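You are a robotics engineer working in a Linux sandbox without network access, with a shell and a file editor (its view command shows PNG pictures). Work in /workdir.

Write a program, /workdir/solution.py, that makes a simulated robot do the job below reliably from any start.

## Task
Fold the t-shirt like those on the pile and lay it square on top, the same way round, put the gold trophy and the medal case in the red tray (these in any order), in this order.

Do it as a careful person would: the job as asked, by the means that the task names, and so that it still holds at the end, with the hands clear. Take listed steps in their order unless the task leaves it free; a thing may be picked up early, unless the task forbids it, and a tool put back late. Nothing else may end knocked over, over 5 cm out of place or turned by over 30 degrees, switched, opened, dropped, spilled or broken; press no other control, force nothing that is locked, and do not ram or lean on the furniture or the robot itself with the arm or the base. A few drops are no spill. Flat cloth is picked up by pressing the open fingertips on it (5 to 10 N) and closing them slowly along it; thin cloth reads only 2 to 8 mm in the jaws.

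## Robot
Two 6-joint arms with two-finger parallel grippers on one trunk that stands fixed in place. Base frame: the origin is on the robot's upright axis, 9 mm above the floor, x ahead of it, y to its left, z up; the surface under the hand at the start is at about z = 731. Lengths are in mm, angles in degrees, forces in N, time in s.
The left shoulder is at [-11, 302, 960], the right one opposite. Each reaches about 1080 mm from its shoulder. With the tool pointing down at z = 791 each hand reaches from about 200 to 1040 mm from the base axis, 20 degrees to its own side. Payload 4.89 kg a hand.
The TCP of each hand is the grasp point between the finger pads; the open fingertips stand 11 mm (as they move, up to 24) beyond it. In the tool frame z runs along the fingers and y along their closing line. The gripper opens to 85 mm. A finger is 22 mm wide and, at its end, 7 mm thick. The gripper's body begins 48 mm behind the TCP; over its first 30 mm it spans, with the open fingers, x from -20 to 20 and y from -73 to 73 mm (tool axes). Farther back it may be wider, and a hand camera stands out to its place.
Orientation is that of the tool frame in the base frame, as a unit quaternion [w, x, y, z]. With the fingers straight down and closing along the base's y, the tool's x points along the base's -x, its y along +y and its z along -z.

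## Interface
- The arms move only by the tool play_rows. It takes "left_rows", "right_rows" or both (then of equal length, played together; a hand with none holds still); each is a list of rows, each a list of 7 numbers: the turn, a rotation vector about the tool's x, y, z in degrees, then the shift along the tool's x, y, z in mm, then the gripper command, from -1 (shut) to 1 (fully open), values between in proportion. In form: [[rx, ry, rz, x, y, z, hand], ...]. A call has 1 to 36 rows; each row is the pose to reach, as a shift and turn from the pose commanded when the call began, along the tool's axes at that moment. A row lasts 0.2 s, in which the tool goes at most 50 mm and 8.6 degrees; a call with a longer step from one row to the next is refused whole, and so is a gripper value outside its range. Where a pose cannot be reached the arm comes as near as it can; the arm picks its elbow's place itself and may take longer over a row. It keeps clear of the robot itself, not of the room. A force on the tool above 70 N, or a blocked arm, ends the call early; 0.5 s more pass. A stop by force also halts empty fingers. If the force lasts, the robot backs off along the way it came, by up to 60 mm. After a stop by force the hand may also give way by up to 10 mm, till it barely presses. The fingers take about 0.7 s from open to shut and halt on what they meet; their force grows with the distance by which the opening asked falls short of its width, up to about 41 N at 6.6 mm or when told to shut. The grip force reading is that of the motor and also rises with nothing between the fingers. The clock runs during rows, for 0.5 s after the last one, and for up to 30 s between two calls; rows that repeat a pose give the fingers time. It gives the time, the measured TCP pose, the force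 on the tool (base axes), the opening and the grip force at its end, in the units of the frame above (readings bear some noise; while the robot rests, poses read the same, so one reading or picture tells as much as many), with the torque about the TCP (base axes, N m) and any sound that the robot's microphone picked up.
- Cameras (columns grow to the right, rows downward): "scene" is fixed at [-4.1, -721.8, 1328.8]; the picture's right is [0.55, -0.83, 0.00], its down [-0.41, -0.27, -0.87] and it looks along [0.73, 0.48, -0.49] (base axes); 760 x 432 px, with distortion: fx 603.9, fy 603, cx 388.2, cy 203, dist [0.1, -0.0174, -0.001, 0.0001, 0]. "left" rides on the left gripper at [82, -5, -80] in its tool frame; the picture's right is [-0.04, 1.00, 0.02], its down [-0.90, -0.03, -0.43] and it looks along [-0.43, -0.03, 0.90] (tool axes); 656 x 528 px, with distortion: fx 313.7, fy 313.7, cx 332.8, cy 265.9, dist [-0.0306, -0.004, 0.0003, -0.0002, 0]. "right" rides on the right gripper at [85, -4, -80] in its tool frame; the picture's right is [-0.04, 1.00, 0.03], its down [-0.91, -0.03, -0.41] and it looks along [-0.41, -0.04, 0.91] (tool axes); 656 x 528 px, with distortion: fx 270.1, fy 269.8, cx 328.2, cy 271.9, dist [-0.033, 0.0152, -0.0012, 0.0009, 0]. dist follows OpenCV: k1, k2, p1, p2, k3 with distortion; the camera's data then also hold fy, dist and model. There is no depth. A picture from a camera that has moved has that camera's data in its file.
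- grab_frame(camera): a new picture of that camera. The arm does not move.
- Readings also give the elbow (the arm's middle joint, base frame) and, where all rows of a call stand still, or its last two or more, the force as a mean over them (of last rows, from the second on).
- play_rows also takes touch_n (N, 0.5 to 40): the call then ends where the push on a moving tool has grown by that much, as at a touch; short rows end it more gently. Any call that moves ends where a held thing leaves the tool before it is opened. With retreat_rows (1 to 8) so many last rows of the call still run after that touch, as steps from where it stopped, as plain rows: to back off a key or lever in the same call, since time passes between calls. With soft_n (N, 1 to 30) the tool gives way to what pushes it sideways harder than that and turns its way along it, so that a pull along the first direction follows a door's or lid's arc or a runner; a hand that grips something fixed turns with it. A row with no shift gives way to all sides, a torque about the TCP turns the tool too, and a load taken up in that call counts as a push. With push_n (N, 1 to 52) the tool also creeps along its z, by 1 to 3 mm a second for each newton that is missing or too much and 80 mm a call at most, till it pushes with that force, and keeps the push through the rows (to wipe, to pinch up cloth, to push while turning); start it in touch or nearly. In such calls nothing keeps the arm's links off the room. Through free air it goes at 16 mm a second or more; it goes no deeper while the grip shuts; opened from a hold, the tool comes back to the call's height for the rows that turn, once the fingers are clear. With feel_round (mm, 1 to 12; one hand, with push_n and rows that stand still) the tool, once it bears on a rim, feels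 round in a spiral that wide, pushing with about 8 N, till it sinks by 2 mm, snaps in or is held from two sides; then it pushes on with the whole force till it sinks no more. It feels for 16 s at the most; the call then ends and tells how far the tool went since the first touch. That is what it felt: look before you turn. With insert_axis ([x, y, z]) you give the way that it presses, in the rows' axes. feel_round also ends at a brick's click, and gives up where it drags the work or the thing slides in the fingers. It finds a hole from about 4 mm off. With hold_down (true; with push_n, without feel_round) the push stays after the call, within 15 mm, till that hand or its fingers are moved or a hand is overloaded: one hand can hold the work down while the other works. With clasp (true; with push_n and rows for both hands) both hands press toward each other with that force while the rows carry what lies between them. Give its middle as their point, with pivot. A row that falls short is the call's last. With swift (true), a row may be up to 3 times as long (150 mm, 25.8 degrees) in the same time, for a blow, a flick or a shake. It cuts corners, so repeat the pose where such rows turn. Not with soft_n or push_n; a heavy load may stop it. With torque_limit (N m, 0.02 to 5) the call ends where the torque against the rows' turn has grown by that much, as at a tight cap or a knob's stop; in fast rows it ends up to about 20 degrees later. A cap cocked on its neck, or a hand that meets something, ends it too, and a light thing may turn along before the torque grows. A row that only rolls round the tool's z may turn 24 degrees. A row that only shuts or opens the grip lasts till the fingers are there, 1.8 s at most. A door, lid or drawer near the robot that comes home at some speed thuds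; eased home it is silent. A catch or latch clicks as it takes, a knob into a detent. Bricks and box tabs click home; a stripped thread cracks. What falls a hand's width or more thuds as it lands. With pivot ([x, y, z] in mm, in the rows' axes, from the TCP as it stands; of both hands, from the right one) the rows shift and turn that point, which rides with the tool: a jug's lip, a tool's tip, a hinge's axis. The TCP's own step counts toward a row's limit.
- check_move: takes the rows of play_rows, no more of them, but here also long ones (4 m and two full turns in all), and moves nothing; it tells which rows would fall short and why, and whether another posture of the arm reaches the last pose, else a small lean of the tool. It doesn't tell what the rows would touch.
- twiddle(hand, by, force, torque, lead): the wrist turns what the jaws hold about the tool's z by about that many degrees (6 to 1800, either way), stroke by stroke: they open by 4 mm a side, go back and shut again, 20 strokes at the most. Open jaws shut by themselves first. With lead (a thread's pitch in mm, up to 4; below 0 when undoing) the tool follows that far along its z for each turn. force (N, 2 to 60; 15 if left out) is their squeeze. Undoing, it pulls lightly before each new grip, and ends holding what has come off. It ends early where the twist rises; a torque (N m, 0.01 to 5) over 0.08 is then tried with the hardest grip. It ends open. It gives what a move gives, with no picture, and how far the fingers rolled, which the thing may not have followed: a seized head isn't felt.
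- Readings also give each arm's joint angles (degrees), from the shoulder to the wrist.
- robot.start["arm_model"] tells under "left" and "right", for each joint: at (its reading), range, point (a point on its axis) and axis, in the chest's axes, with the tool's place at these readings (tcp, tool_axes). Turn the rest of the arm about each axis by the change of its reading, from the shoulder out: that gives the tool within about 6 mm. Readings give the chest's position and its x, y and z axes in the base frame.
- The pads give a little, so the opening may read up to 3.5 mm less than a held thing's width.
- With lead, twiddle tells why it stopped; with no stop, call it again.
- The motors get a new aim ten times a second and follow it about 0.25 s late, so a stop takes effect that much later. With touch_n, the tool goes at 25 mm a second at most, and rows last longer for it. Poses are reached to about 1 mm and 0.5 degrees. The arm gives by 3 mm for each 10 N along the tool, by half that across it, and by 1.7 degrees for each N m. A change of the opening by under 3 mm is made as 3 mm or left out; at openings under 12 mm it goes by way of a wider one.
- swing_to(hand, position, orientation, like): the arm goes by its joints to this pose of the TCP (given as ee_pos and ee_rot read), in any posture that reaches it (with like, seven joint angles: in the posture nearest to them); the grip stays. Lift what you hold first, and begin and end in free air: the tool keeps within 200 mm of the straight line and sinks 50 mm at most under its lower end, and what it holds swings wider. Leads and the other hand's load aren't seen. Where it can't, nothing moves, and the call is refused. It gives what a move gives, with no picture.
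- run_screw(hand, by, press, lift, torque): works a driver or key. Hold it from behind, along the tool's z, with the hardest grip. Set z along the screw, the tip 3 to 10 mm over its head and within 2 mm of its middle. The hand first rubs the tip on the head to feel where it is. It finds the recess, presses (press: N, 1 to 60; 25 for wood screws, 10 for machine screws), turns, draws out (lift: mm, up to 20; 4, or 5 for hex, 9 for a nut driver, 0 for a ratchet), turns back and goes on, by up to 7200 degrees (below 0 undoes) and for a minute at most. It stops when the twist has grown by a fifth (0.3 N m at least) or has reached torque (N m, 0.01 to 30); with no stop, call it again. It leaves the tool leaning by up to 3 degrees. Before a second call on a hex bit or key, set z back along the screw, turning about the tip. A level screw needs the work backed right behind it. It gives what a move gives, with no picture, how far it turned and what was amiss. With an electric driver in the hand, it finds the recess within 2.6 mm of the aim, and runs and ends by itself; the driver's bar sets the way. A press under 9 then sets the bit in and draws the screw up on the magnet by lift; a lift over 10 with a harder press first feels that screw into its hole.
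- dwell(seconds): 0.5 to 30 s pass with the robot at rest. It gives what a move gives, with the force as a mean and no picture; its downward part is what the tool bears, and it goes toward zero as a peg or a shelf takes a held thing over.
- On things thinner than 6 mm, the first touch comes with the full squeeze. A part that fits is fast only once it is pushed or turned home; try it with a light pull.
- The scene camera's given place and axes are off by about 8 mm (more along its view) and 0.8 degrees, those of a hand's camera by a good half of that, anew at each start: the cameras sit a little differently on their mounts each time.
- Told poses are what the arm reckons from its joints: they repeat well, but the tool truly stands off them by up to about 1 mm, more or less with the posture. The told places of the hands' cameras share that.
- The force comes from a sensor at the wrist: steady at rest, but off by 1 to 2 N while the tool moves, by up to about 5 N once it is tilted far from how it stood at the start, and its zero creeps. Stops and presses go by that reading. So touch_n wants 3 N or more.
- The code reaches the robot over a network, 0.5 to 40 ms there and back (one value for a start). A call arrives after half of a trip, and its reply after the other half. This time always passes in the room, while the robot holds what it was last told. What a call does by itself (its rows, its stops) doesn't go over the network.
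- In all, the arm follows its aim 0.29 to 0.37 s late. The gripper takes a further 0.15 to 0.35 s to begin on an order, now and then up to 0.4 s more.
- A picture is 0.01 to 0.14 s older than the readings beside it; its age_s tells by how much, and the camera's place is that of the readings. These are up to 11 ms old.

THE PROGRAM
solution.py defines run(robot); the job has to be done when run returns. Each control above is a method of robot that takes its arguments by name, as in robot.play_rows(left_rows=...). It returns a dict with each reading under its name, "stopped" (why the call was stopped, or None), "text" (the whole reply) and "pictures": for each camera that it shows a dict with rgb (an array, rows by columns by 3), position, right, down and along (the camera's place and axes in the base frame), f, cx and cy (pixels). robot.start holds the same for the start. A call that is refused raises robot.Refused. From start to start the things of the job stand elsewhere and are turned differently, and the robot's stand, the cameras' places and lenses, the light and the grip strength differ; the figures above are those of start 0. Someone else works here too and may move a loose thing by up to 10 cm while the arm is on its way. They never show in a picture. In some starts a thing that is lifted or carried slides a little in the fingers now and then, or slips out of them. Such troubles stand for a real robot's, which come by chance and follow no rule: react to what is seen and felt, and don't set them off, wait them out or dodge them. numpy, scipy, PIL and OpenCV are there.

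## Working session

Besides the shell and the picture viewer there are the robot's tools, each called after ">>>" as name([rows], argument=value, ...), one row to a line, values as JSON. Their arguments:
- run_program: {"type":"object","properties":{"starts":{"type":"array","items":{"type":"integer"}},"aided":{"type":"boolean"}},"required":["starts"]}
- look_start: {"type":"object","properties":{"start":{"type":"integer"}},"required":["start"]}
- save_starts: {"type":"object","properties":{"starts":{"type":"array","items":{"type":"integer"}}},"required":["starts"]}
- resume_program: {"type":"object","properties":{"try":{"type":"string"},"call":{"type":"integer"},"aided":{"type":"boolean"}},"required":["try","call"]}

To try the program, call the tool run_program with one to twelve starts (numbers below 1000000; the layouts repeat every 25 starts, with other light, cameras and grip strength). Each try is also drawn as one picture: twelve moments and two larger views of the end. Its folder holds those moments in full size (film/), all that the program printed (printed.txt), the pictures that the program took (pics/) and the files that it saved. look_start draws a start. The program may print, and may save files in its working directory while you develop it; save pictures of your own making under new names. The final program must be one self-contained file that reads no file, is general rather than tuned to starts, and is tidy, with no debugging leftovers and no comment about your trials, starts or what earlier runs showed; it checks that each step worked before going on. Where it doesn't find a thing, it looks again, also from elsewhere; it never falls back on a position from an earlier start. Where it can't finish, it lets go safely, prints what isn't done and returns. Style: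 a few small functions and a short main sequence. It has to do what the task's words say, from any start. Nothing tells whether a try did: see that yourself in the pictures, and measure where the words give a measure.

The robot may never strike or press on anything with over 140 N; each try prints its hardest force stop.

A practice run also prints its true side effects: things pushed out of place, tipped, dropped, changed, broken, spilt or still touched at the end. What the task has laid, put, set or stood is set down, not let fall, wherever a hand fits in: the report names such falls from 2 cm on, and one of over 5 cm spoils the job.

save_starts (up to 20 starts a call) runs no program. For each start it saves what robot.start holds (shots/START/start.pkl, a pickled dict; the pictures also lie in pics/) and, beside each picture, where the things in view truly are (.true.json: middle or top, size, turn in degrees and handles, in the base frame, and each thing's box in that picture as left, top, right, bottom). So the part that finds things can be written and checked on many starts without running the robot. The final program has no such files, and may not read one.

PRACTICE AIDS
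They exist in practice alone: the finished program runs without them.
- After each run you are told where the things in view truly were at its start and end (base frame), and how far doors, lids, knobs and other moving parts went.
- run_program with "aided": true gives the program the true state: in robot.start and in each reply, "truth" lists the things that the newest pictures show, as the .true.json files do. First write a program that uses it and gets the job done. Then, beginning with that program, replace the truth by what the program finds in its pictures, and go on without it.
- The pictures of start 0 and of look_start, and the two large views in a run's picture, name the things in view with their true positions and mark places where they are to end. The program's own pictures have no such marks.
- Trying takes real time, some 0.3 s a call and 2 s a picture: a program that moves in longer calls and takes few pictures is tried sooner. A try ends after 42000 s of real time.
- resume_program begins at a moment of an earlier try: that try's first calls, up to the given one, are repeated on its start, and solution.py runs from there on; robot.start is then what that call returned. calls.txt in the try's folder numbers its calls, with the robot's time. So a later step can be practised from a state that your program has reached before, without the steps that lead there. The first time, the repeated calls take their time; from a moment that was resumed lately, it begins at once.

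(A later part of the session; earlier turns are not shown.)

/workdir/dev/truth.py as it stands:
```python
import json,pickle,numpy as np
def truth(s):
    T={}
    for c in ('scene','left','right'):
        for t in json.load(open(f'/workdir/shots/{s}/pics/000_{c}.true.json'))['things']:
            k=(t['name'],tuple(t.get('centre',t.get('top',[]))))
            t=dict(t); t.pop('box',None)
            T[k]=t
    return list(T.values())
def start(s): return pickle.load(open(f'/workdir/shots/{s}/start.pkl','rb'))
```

View /workdir/v/sc0.jpg

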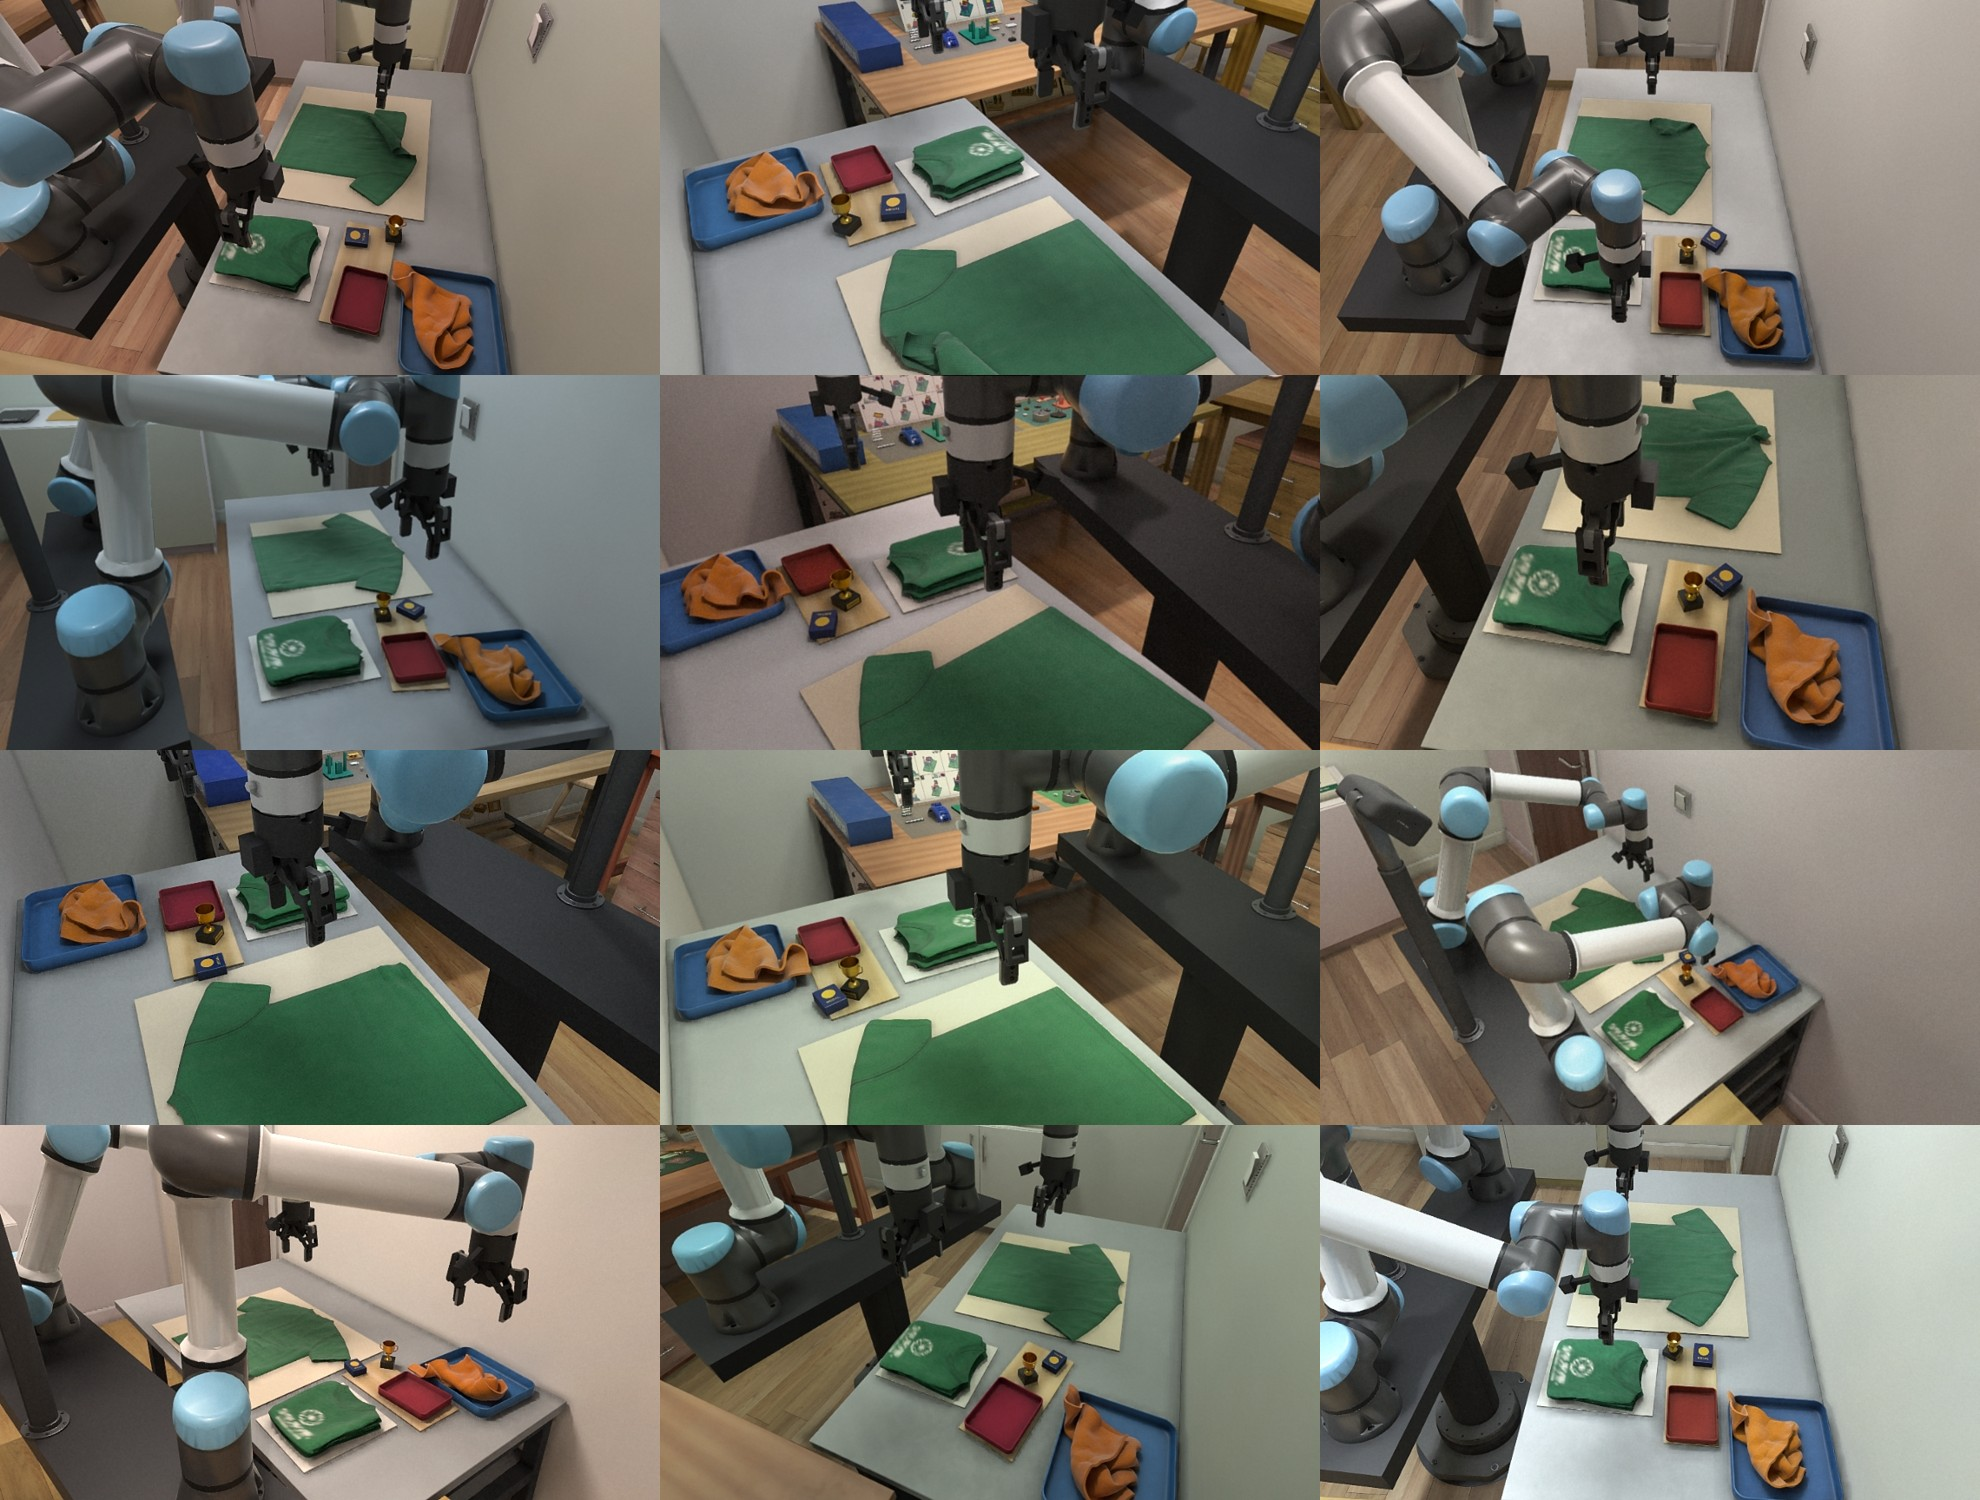

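View /workdir/v/sc1.jpg

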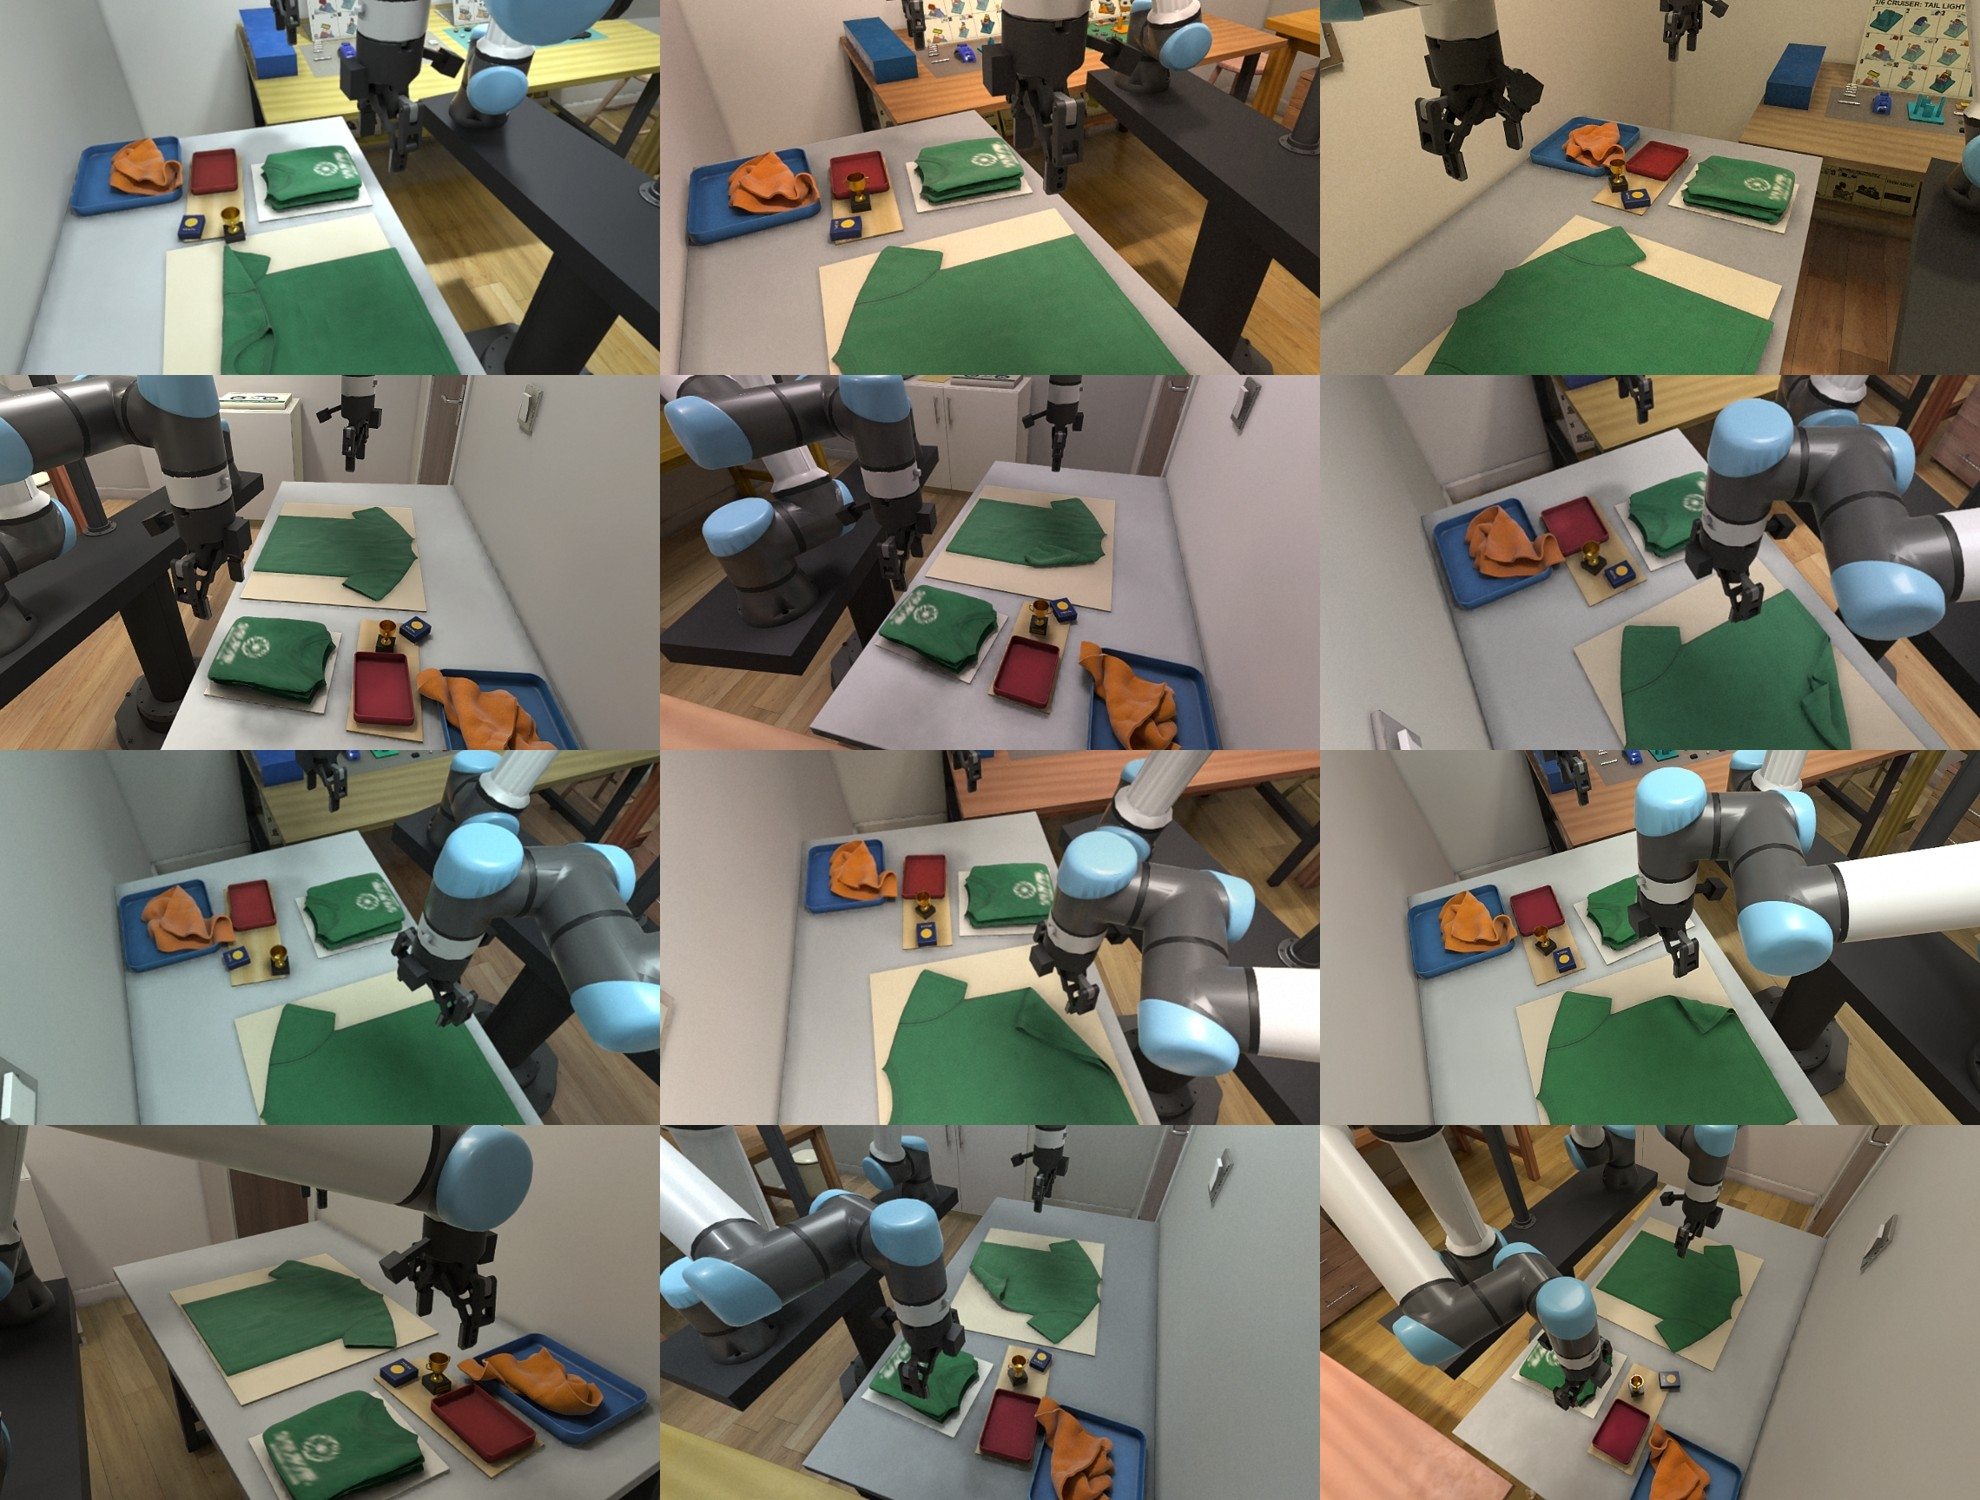

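```bash
cd /workdir; python3 -c "
import sys; sys.path.insert(0,'dev')
from truth import *
for s in range(25):
    T=truth(s)
    g=lambda n:[t for t in T if t['name']==n]
    sh=g('green t-shirt')[0]; b=g('cream folding board')[0]
    a=np.radians(b['yaw']+90); R=np.array([[np.cos(a),np.sin(a)],[-np.sin(a),np.cos(a)]]); c=np.array(b['centre'][:2])
    f=lambda p:str((R@(np.array(p[:2])-c)).round().astype(int).tolist()).replace(' ','')
    P=sorted(g('folded green t-shirt'),key=lambda t:-t['centre'][2])
    print(s,np.array(b['centre']).astype(int),int(b['yaw']+90),np.array(b['size'][:2]).astype(int),*[f(p) for p in sh['own_corners']],'neck',f(sh['neck']),sh['lies_open'],sh['top_z']-b['foot_top_z'][1],'pile',f(P[0]['centre']),P[0]['yaw']-b['yaw'],len(P),P[0]['size'])
"
python3 -c "
from PIL import Image
L=[1,2,3,6,13,17,18,20,21,23,7,10]
im=Image.new('RGB',(4*492,3*396))
for i,s in enumerate(L):
    im.paste(Image.open(f'shots/{s}/pics/000_left.png').resize((492,396)),((i%4)*492,(i//4)*396))
im.save(f'v/l.jpg',quality=90)
"
```

```text
0 [649   8 734] -8 [525 465] [-224,-165] [-227,168] [120,246] [126,-245] neck [205,8] 1.0 16.0 pile [-175,-444] -4.0 2 [189.0, 229.0, 21.0]
1 [574 193 750] 2 [567 479] [-226,-166] [-218,168] [156,165] [121,-252] neck [144,-56] 0.93 42.0 pile [-129,-465] 1.0 2 [189.0, 229.0, 21.0]
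2 [695 243 750] 5 [512 446] [-225,-167] [-221,167] [157,173] [123,-252] neck [118,-50] 0.93 44.0 pile [-115,-437] 4.0 2 [189.0, 229.0, 21.0]
3 [521  85 736] -3 [555 457] [-226,-166] [-223,167] [79,87] [122,-250] neck [207,1] 0.98 27.0 pile [-83,-443] 3.0 2 [189.0, 229.0, 21.0]
4 [667  31 743] -8 [550 439] [-222,-164] [-225,166] [122,250] [118,-254] neck [208,-2] 1.0 8.0 pile [-161,-440] 2.0 2 [189.0, 229.0, 21.0]
5 [538 270 749] 19 [532 453] [-224,-168] [-227,165] [119,254] [124,-251] neck [209,2] 1.0 8.0 pile [-144,-409] -9.0 2 [189.0, 229.0, 21.0]
6 [614 117 745] 2 [564 480] [-204,-167] [-214,167] [135,247] [152,-224] neck [205,35] 1.0 28.0 pile [-150,-444] 0.0 2 [189.0, 229.0, 21.0]
7 [551  42 752] -9 [564 480] [-218,-159] [-227,165] [120,253] [122,-252] neck [208,1] 1.0 11.0 pile [-111,-447] -2.0 2 [189.0, 229.0, 21.0]
8 [632 225 742] 11 [529 469] [-225,-167] [-226,166] [119,253] [121,-252] neck [208,1] 1.0 7.0 pile [-129,-425] -4.0 2 [189.0, 229.0, 21.0]
9 [458 141 741] 0 [570 431] [-227,-164] [-74,41] [122,251] [119,-253] neck [208,-2] 0.98 20.0 pile [-118,-436] 6.0 2 [189.0, 229.0, 21.0]
10 [537  74 734] -5 [554 482] [-163,-163] [-228,156] [118,250] [120,-254] neck [208,-1] 1.0 24.0 pile [-112,-426] -2.0 2 [189.0, 229.0, 21.0]
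11 [569 267 739] 18 [503 464] [-226,-165] [-224,167] [123,251] [120,-252] neck [209,-1] 1.0 7.0 pile [-198,-439] -3.0 2 [189.0, 229.0, 21.0]
12 [638 217 742] 3 [564 480] [-225,-167] [-226,166] [121,252] [122,-253] neck [209,0] 1.0 8.0 pile [-133,-441] 0.0 2 [189.0, 229.0, 21.0]
13 [697  33 738] -6 [562 438] [-225,-166] [-226,166] [126,247] [99,-243] neck [54,18] 0.88 40.0 pile [-107,-424] -1.0 2 [189.0, 229.0, 21.0]
14 [694 257 744] 4 [513 458] [-225,-168] [-226,165] [120,252] [122,-252] neck [209,0] 1.0 8.0 pile [-101,-436] -4.0 2 [189.0, 229.0, 21.0]
15 [544 220 740] 2 [511 431] [-225,-166] [-225,167] [122,252] [121,-252] neck [209,0] 1.0 7.0 pile [-55,-496] 6.0 2 [189.0, 229.0, 21.0]
16 [583 228 741] 12 [560 458] [-224,-168] [-227,165] [119,254] [123,-251] neck [209,2] 1.0 7.0 pile [-89,-476] -3.0 2 [189.0, 229.0, 21.0]
17 [601  17 740] -8 [564 483] [-228,-164] [-224,167] [125,246] [38,-62] neck [205,-8] 0.96 24.0 pile [-126,-446] -8.0 2 [189.0, 229.0, 21.0]
18 [533 128 751] 4 [545 444] [-226,-164] [-89,37] [121,252] [122,-252] neck [209,0] 0.97 31.0 pile [-136,-451] -4.0 2 [189.0, 229.0, 21.0]
19 [638  48 741] -12 [527 453] [-227,-165] [-225,168] [122,252] [119,-253] neck [209,-2] 1.0 8.0 pile [-121,-453] 0.0 2 [189.0, 229.0, 21.0]
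20 [584 -27 736] -10 [555 474] [-60,-75] [-225,164] [122,252] [119,-253] neck [208,-2] 0.97 28.0 pile [-134,-424] -9.0 2 [189.0, 229.0, 21.0]
21 [635  89 747] -7 [534 454] [-138,-46] [-225,167] [121,253] [121,-252] neck [209,0] 1.0 34.0 pile [-114,-426] 8.0 2 [189.0, 229.0, 21.0]
22 [630 220 744] 4 [518 464] [-225,-167] [-226,166] [121,253] [121,-252] neck [209,0] 1.0 8.0 pile [-135,-461] -1.0 2 [189.0, 229.0, 21.0]
23 [645 146 751] 7 [539 440] [-84,-16] [-228,163] [119,253] [121,-252] neck [209,2] 0.97 35.0 pile [-177,-457] -7.0 2 [189.0, 229.0, 21.0]
24 [506 116 739] 4 [513 479] [-225,-168] [-227,165] [120,253] [122,-251] neck [209,1] 1.0 8.0 pile [-131,-455] 5.0 2 [189.0, 229.0, 21.0]
```

View /workdir/v/l.jpg

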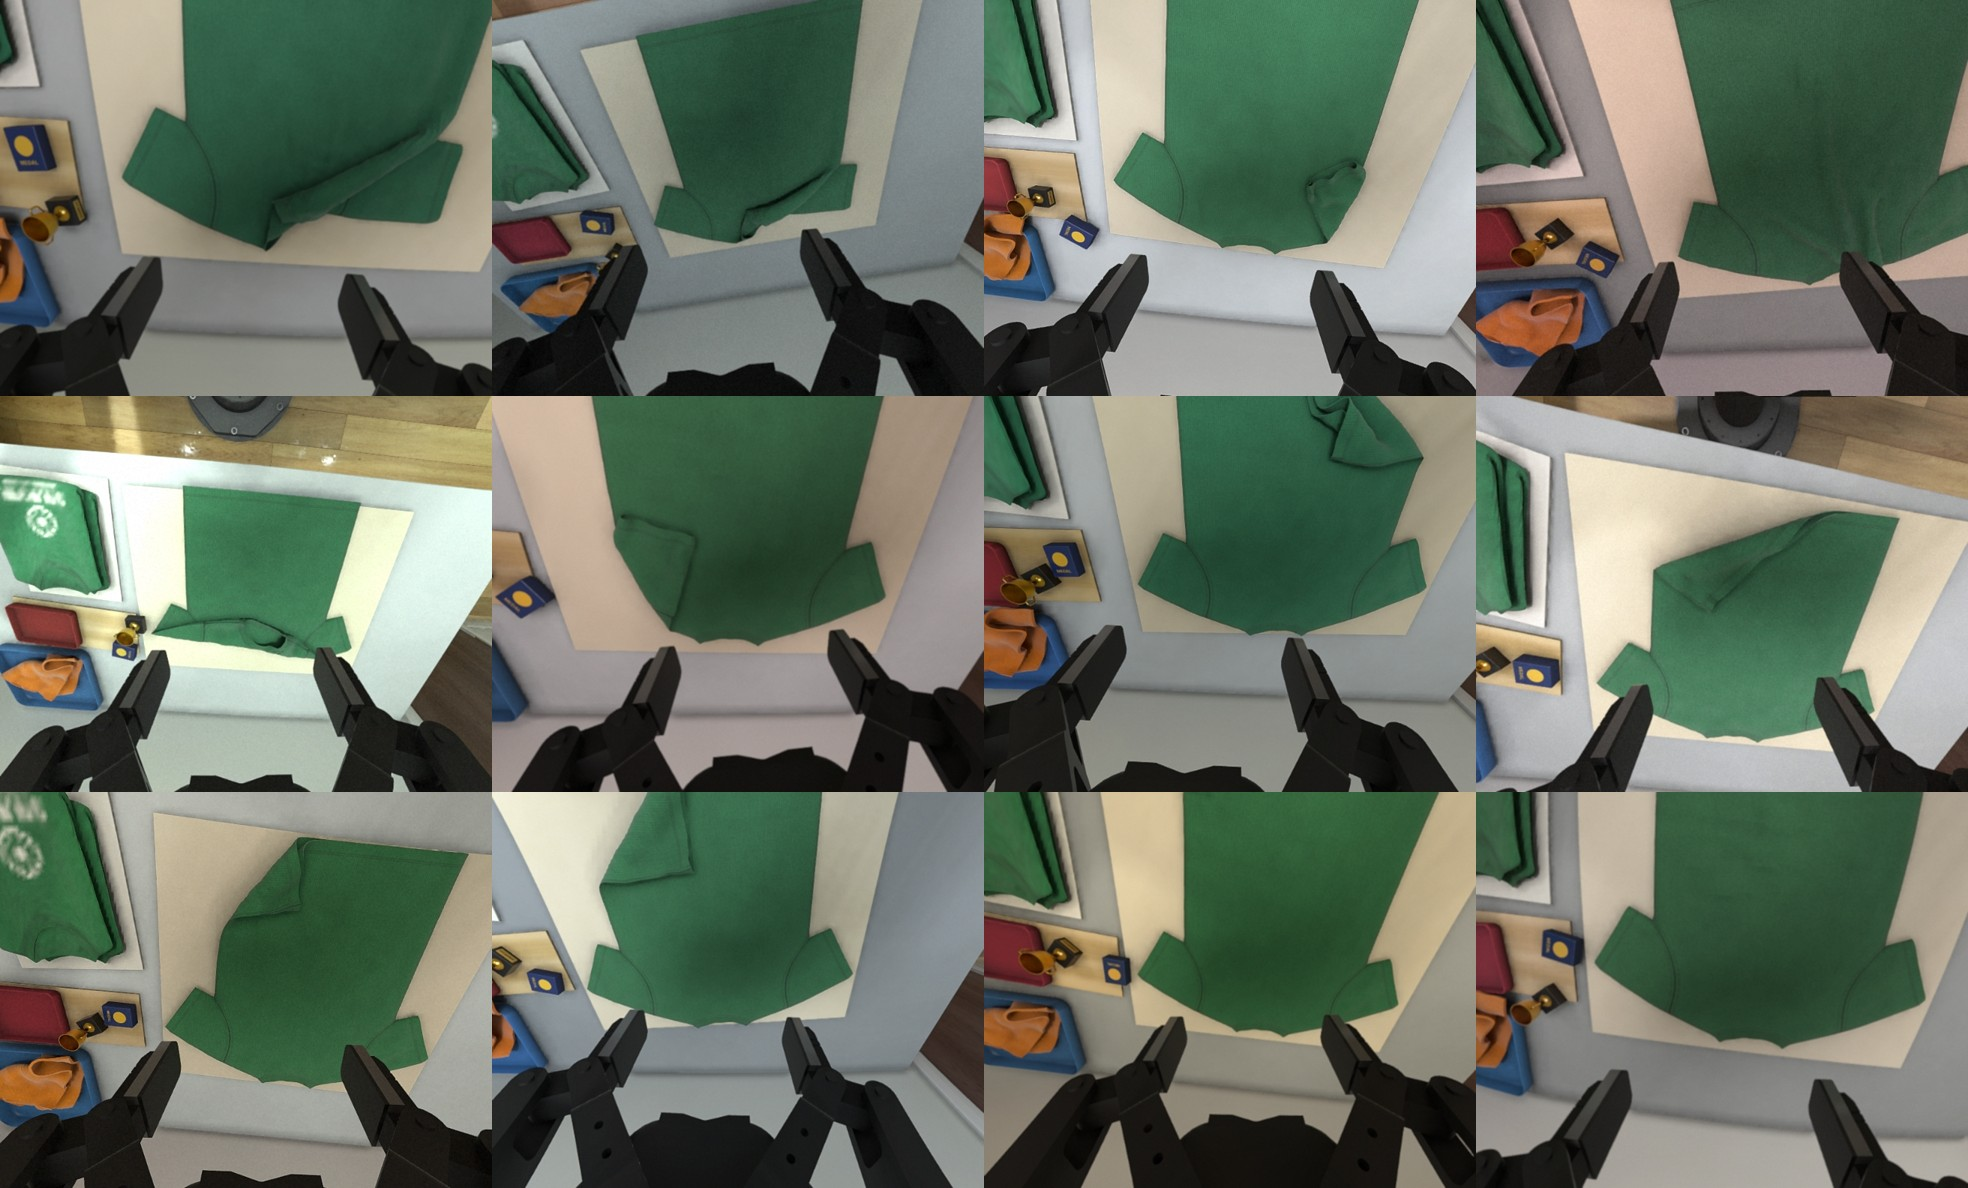

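```bash
cd /workdir; cat > dev/lib0.py <<'E'
import time, pickle
import numpy as np, cv2
from scipy.spatial.transform import Rotation as Rot, Slerp
HANDS=('left','right')
DOWN=Rot.from_matrix(np.diag([-1.,1,-1]))
def down(yaw=0., lean=(0,0)):
    """Fingers down, turned by yaw; the wrist leans toward the level vector lean (its length in degrees)."""
    return Rot.from_rotvec([-lean[1],lean[0],0],degrees=True)*Rot.from_euler('z',yaw,degrees=True)*DOWN
class Bot:
    def __init__(s,robot):
        s.r=robot; s.last=robot.start
        s.gap={h:(s.last[h+'_opening'] if s.last[h+'_gripper_force']<15 else 0.) for h in HANDS}
        s.t0=time.time(); s.n=0
    def pos(s,h): return np.array(s.last[h+'_ee_pos'],float)
    def rot(s,h): return Rot.from_quat(np.roll(s.last[h+'_ee_rot'],-1))
    def log(s,tag):
        l=s.last
        print(f"#{s.n} {tag} t={l['clock']:.1f} real={time.time()-s.t0:.0f}",*[f"{h[0]}:{l[h+'_ee_pos']} F{l[h+'_wrist_force']} o{l[h+'_opening']} g{l[h+'_gripper_force']}" for h in HANDS],l['stopped'] or '')
    def play(s,paths,tag='',**kw):
        n=len(next(iter(paths.values())))
        for a in range(0,n,36):
            rows={}
            for h,path in paths.items():
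                p0,Ri=s.pos(h),s.rot(h).inv()
                rows[h+'_rows']=[[*map(float,(Ri*R).as_rotvec(degrees=True)),*map(float,Ri.apply(p-p0)),float(np.clip(g/42.5-1,-1,1))] for p,R,g in path[a:a+36]]
                s.gap[h]=path[a:a+36][-1][2]
            s.last=s.r.play_rows(**rows,**kw); s.n+=1; s.log(tag)
        return s.last
    def move(s,step=35.,turn=7.5,n=1,hold=0,tag='move',kw={},**ways):
        """ways: hand -> list of (p,R,gap); None keeps"""
        cur={h:(s.pos(h),s.rot(h),s.gap[h]) for h in ways}; paths={h:[] for h in ways}
        for i in range(len(next(iter(ways.values())))):
            nxt={h:tuple(c if v is None else v for c,v in zip(cur[h],ways[h][i])) for h in ways}
            k=max(n,*[int(np.ceil(max(np.linalg.norm(np.array(nxt[h][0])-cur[h][0])/step,np.degrees((cur[h][1].inv()*nxt[h][1]).magnitude())/turn))) for h in ways])
            for h in ways:
                (p,R,g),(q,S,e)=cur[h],nxt[h]; rv=(R.inv()*S).as_rotvec(); p=np.array(p,float);q=np.array(q,float)
                paths[h]+=[(p+(q-p)*u,R*Rot.from_rotvec(rv*u),g+(e-g)*u) for u in np.arange(1,k+1)/k]
            cur=nxt
        for h in ways: paths[h]+=[paths[h][-1]]*hold
        return s.play(paths,tag,**kw)
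    def shot(s,cam,name=None):
        rep=s.r.grab_frame(camera=cam); s.n+=1
        p=rep['pictures'][cam]
        for t in rep.get('truth',[]):
            if t['name']=='green t-shirt': print('  truth',{k:v for k,v in t.items() if k not in('name','box')})
        print(f'#{s.n} shot',cam,f'real={time.time()-s.t0:.0f}')
        return p
def thing(rep,name): return [t for t in rep['truth'] if t['name']==name]
E
cat > dev/e1.py <<'E'
def run(robot):
    b=Bot(robot)
    c=np.array([649,8,737.]); yaw=-7.7
    F=Rot.from_euler('z',yaw,degrees=True)
    P=lambda x,y,z: c+F.apply([x,y,z])
    b.move(left=[(P(0,0,400),down(yaw,F.apply([15,0,0])),85)],right=[(P(-130,-444,260),down(yaw,F.apply([15,0,0])),85)])
    print(b.last['text']); print(b.last.keys(), b.last['pictures'].keys())
    b.shot('left'); b.shot('right')
    A=(-200,-160); B=(120,-215)
    b.move(left=[(P(*A,200),down(yaw),40),(P(*A,40),None,40)],right=[(P(*B,200),down(yaw),40),(P(*B,40),None,40)])
    b.move(left=[(P(*A,5),None,None)],step=3,tag='touch',kw=dict(touch_n=4))
    print(b.last['text'])
    b.move(right=[(P(*B,5),None,None)],step=3,tag='touch',kw=dict(touch_n=4))
    b.move(left=[(None,None,0)],right=[(None,None,0)],n=10,hold=3,tag='pinch',kw=dict(push_n=7))
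    print(b.last['text'])
    b.shot('left'); b.shot('right')
    b.move(left=[(P(A[0],A[1]+25,70),None,None)],right=[(P(B[0],B[1]+35,100),None,None)],step=15)
    b.shot('left'); b.shot('right'); b.shot('scene')
E
cat dev/lib0.py dev/e1.py > solution.py
```

```text
(no output)
```

>>> run_program(starts=[0], aided=true)

```text
start 0: the program ran to its end; ended at 16 s after 13 calls; force stops 0; side effects: club tee is still touched; picture: runs/003_start0/film.png
truly, at the start (base frame, mm): green t-shirt middle [655.0, 11.0, 739.0], its own corners (two of the hem, then the upper outer ends) [[404.0, -124.0, 739.0], [448.0, 206.0, 739.0], [802.0, 235.0, 739.0], [740.0, -252.0, 739.0]], the middle of its top edge [853.0, -13.0, 739.0], 100% lying open; gold trophy middle [611.0, -381.0, 772.0], turned 62.0 degrees; prize tray top [625.0, -500.0, 741.0], turned -98.0 degrees; medal case middle [711.0, -344.0, 748.0], turned -15.0 degrees; red tray middle [625.0, -500.0, 749.0], turned -98.0 degrees; cream folding board middle [649.0, 8.0, 734.0], turned -98.0 degrees; small prize board middle [631.0, -435.0, 734.0], turned -102.0 degrees; folded green t-shirt middle [414.0, -407.0, 768.0], turned -102.0 degrees; orange duster middle [784.0, -584.0, 753.0], its own corners [[803.0, -570.0, 738.0], [849.0, -669.0, 739.0], [844.0, -568.0, 786.0], [688.0, -469.0, 764.0]], 35% lying open; folded green t-shirt middle [424.0, -408.0, 747.0], turned -105.0 degrees; white shirt board middle [420.0, -403.0, 734.0], turned -104.0 degrees; blue dish middle [812.0, -594.0, 745.0], turned -97.0 degrees
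truly, at the end (base frame, mm): green t-shirt middle [653.0, -1.0, 747.0], its own corners (two of the hem, then the upper outer ends) [[413.0, -103.0, 779.0], [443.0, 188.0, 740.0], [799.0, 222.0, 743.0], [744.0, -192.0, 803.0]], the middle of its top edge [852.0, -30.0, 739.0], 96% lying open; gold trophy middle [611.0, -381.0, 772.0], turned 62.0 degrees; prize tray top [625.0, -500.0, 741.0], turned -98.0 degrees; medal case middle [711.0, -344.0, 748.0], turned -15.0 degrees; cream folding board middle [649.0, 8.0, 734.0], turned -98.0 degrees; small prize board middle [631.0, -435.0, 734.0], turned -102.0 degrees; folded green t-shirt middle [424.0, -408.0, 747.0], turned -105.0 degrees; folded green t-shirt middle [414.0, -407.0, 768.0], turned -102.0 degrees; white shirt board middle [420.0, -403.0, 734.0], turned -104.0 degrees; red tray middle [625.0, -500.0, 749.0], turned -98.0 degrees; orange duster middle [784.0, -584.0, 753.0], its own corners [[803.0, -570.0, 738.0], [849.0, -669.0, 739.0], [844.0, -568.0, 786.0], [688.0, -469.0, 764.0]], 35% lying open; blue dish middle [812.0, -594.0, 745.0], turned -97.0 degrees
, 136.3, 89.9, 36.6]
left_elbow: [250.0, 226.1, 1287.0]
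right_ee_pos: [740.0, -221.3, 763.1]
right_ee_rot: [0.0, 0.068, 0.998, 0.001]
right_wrist_force: [-0.5, -0.3, 6.9]
right_mean force: [-0.08, 0.1, 7.33]
right_torque: [0.04, 0.06, 0.0]
right_opening: 3.6
right_gripper_force: 25.5
right_joint angles: [5.4, 44.8, 0.0, 86.1, 130.9, 89.9, 13.1]
right_elbow: [357.0, -385.0, 1261.8]
left joints allow a turn about the tool's z of: [210.0, -130.0]
right joints allow a turn about the tool's z of: [160.0, -180.0]
chest position: [-0.2, 0.1, 959.9]
chest axes: [[1.0, 0.0, 0.0003], [0.0, 1.0, -0.0001], [-0.0003, 0.0001, 1.0]]
  truth {'centre': [652.0, -5.0, 740.0], 'corners': [[443.0, 187.0, 741.0], [407.0, -129.0, 741.0], [767.0, -224.0, 738.0], [792.0, 232.0, 742.0]], 'top_z': 754.0, 'own_corners': [[407.0, -129.0, 741.0], [443.0, 187.0, 741.0], [799.0, 222.0, 743.0], [742.0, -231.0, 737.0]], 'lies_open': 1.0, 'neck': [852.0, -30.0, 738.0]}
#8 shot left real=115
  truth {'centre': [652.0, -5.0, 740.0], 'corners': [[443.0, 187.0, 741.0], [407.0, -129.0, 741.0], [767.0, -224.0, 738.0], [792.0, 232.0, 742.0]], 'top_z': 754.0, 'own_corners': [[407.0, -129.0, 741.0], [443.0, 187.0, 741.0], [799.0, 222.0, 743.0], [742.0, -231.0, 737.0]], 'lies_open': 1.0, 'neck': [853.0, -30.0, 738.0]}
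#9 shot right real=118
#10 move t=16.2 real=167 l:[432.4, -98.4, 803.3] F[-0.3, -0.8, -0.1] o2.9 g40.8 r:[743.9, -186.7, 833.6] F[0.4, -0.1, 0.1] o3.6 g24.8 
  truth {'centre': [653.0, -1.0, 747.0], 'corners': [[443.0, 188.0, 740.0], [410.0, -100.0, 774.0], [788.0, -185.0, 777.0], [792.0, 232.0, 742.0]], 'top_z': 820.0, 'own_corners': [[413.0, -103.0, 779.0], [443.0, 188.0, 740.0], [799.0, 222.0, 743.0], [744.0, -193.0, 803.0]], 'lies_open': 0.96, 'neck': [852.0, -30.0, 739.0]}
#11 shot left real=169
  truth {'centre': [653.0, -1.0, 747.0], 'corners': [[443.0, 188.0, 740.0], [410.0, -100.0, 774.0], [788.0, -185.0, 777.0], [792.0, 232.0, 742.0]], 'top_z': 820.0, 'own_corners': [[413.0, -103.0, 779.0], [443.0, 188.0, 740.0], [799.0, 222.0, 743.0], [744.0, -192.0, 803.0]], 'lies_open': 0.96, 'neck': [852.0, -30.0, 739.0]}
#12 shot right real=171
  truth {'centre': [653.0, -1.0, 747.0], 'corners': [[443.0, 188.0, 740.0], [410.0, -100.0, 774.0], [787.0, -185.0, 777.0], [792.0, 232.0, 742.0]], 'top_z': 820.0, 'own_corners': [[413.0, -103.0, 779.0], [443.0, 188.0, 740.0], [799.0, 222.0, 743.0], [744.0, -192.0, 803.0]], 'lies_open': 0.96, 'neck': [852.0, -30.0, 739.0]}
#13 shot scene real=173
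```

```bash
cd /workdir; grep -v truth runs/003_start0/printed.txt | grep -v -E "chest|elbow" | cut -c1-400; cat runs/003_start0/calls.txt | cut -c1-200; ls runs/003_start0 runs/003_start0/*/
```

```text
#1 move t=2.0 real=1 l:[648.8, 7.4, 1137.4] F[-1.3, 0.0, 0.3] o85.1 g0.1 r:[460.0, -414.8, 996.8] F[-0.1, -0.3, 0.7] o85.1 g0.1 
clock: 2.0
left_ee_pos: [648.8, 7.4, 1137.4]
left_ee_rot: [-0.128, 0.066, 0.989, 0.01]
left_wrist_force: [-1.3, 0.0, 0.3]
left_torque: [0.0, -0.16, 0.01]
left_opening: 85.1
left_gripper_force: 0.1
left_joint angles: [23.0, 44.4, 0.0, 25.8, 55.9, 86.3, 14.9]
right_ee_pos: [460.0, -414.8, 996.8]
right_ee_rot: [-0.129, 0.065, 0.99, 0.007]
right_wrist_force: [-0.1, -0.3, 0.7]
right_torque: [0.06, -0.06, 0.0]
right_opening: 85.1
right_gripper_force: 0.1
right_joint angles: [-17.2, -3.4, 0.0, 112.5, 94.5, 92.6, -9.3]
left joints allow a turn about the tool's z of: [190.0, -160.0]
right joints allow a turn about the tool's z of: [180.0, -160.0]
#2 shot left real=2
#3 shot right real=3
#4 move t=5.8 real=5 l:[428.6, -124.5, 778.2] F[0.1, -0.1, 0.8] o40.3 g0.0 r:[739.9, -221.5, 776.6] F[-0.1, 0.1, -0.1] o39.6 g0.1 
#5 touch t=8.1 real=16 l:[428.5, -124.5, 761.6] F[-1.3, -0.9, 1.5] o40.3 g0.0 r:[739.8, -221.5, 777.0] F[0.0, 0.2, 0.6] o39.6 g0.1 stopped in row 9 (left hand): the force on the tool changed by as much as was asked; the commanded pose now lies on the row's line, as far along as the tool got
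clock: 8.1
left_ee_pos: [428.5, -124.5, 761.6]
left_ee_rot: [-0.001, 0.067, 0.998, 0.0]
left_wrist_force: [-1.3, -0.9, 1.5]
left_torque: [0.17, -0.19, 0.01]
left_opening: 40.3
left_gripper_force: 0.0
left_joint angles: [44.1, 39.8, 0.0, 96.3, 136.0, 90.0, 36.5]
right_ee_pos: [739.8, -221.5, 777.0]
right_ee_rot: [0.0, 0.068, 0.998, 0.002]
right_wrist_force: [0.0, 0.2, 0.6]
right_torque: [-0.02, 0.01, 0.01]
right_opening: 39.6
right_gripper_force: 0.1
right_joint angles: [5.3, 43.5, 0.0, 86.0, 129.6, 89.8, 13.1]
left joints allow a turn about the tool's z of: [210.0, -130.0]
stopped in row 9 (left hand): the force on the tool changed by as much as was asked; the commanded pose now lies on the row's line, as far along as the tool got
#6 touch t=10.3 real=40 l:[428.4, -124.5, 762.0] F[-1.2, -0.9, 0.6] o40.3 g0.4 r:[740.0, -221.3, 762.0] F[0.4, -0.4, 2.4] o39.6 g0.0 stopped in row 8 (right hand): the force on the tool changed by as much as was asked; the commanded pose now lies on the row's line, as far along as the tool got
#7 pinch t=14.2 real=113 l:[428.9, -124.8, 763.3] F[-1.2, 0.8, 6.5] o3.2 g40.5 r:[740.0, -221.3, 763.1] F[-0.5, -0.3, 6.9] o3.6 g25.5 
clock: 14.2
left_ee_pos: [428.9, -124.8, 763.3]
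left_ee_rot: [0.001, 0.065, 0.998, -0.002]
left_wrist_force: [-1.2, 0.8, 6.5]
left_mean force: [-1.05, 0.96, 7.51]
left_torque: [0.09, -0.11, 0.0]
left_opening: 3.2
left_gripper_force: 40.5
left_joint angles: [44.1, 39.7, 0.0, 96.4, 136.3, 89.9, 36.6]
right_ee_pos: [740.0, -221.3, 763.1]
right_ee_rot: [0.0, 0.068, 0.998, 0.001]
right_wrist_force: [-0.5, -0.3, 6.9]
right_mean force: [-0.08, 0.1, 7.33]
right_torque: [0.04, 0.06, 0.0]
right_opening: 3.6
right_gripper_force: 25.5
right_joint angles: [5.4, 44.8, 0.0, 86.1, 130.9, 89.9, 13.1]
left joints allow a turn about the tool's z of: [210.0, -130.0]
right joints allow a turn about the tool's z of: [160.0, -180.0]
#8 shot left real=115
#9 shot right real=118
#10 move t=16.2 real=167 l:[432.4, -98.4, 803.3] F[-0.3, -0.8, -0.1] o2.9 g40.8 r:[743.9, -186.7, 833.6] F[0.4, -0.1, 0.1] o3.6 g24.8 
#11 shot left real=169
#12 shot right real=171
#13 shot scene real=173
1 2.0 s play_rows
2 2.1 s grab_frame
3 2.1 s grab_frame
4 5.8 s play_rows
5 8.1 s play_rows
6 10.3 s play_rows
7 14.2 s play_rows
8 14.2 s grab_frame
9 14.2 s grab_frame
10 16.2 s play_rows
11 16.2 s grab_frame
12 16.2 s grab_frame
13 16.3 s grab_frame
runs/003_start0:
calls.txt
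film
film.png
pics
printed.txt
solution.py

runs/003_start0/film/:
00_0s.png
01_0s.png
02_6s.png
03_6s.png
04_6s.png
05_14s.png
06_14s.png
07_16s.png
08_16s.png
09_16s.png
10_16s.png
11_16s.png

runs/003_start0/pics/:
000_left.json
000_left.png
000_right.json
000_right.png
000_scene.json
000_scene.png
002_left.json
002_left.png
003_right.json
003_right.png
010_left.json
010_left.png
011_right.json
011_right.png
013_left.json
013_left.png
014_right.json
014_right.png
015_scene.json
015_scene.png
```

View /workdir/runs/003_start0/film.png

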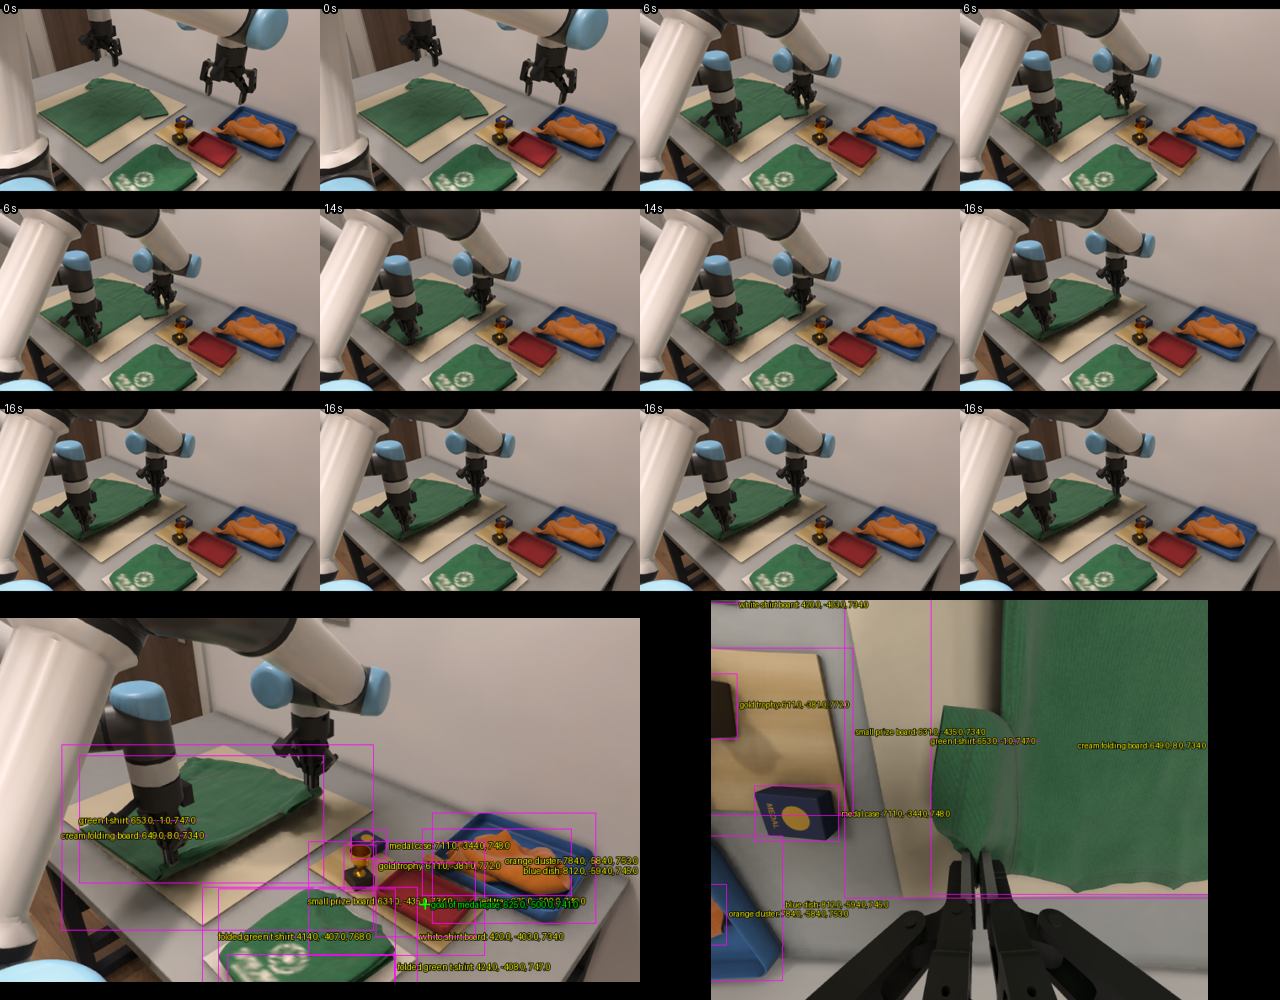

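```bash
cd /workdir; cat > dev/mont.py <<'E'
#!/usr/bin/env python3
import sys
from PIL import Image, ImageDraw
def mont(files,out,cols=3,w=656):
    ims=[Image.open(f).convert('RGB') if isinstance(f,str) else Image.fromarray(f[1]) for f in files]
    ims=[i.resize((w,int(i.height*w/i.width)),Image.LANCZOS) for i in ims]
    rows=[ims[i:i+cols] for i in range(0,len(ims),cols)]
    hs=[max(i.height for i in r) for r in rows]
    M=Image.new('RGB',(w*min(cols,len(ims)),sum(hs))); d=ImageDraw.Draw(M)
    for k,(i,f) in enumerate(zip(ims,files)):
        xy=((k%cols)*w,sum(hs[:k//cols])); M.paste(i,xy)
        t='/'.join(f.split('/')[-3::2]) if isinstance(f,str) else f[0]
        d.rectangle([xy,(xy[0]+6*len(t)+4,xy[1]+12)],fill=0); d.text((xy[0]+2,xy[1]),t,fill=(255,255,0))
    M.save(out,quality=90)
if __name__=='__main__':
    mont(sys.argv[3:],'/workdir/v/m.jpg',int(sys.argv[1]),int(sys.argv[2]))
E
chmod +x dev/mont.py; R=runs/003_start0/pics; dev/mont.py 3 600 $R/002_left.png $R/003_right.png $R/010_left.png $R/011_right.png $R/013_left.png $R/015_scene.png
```

```text
(no output)
```

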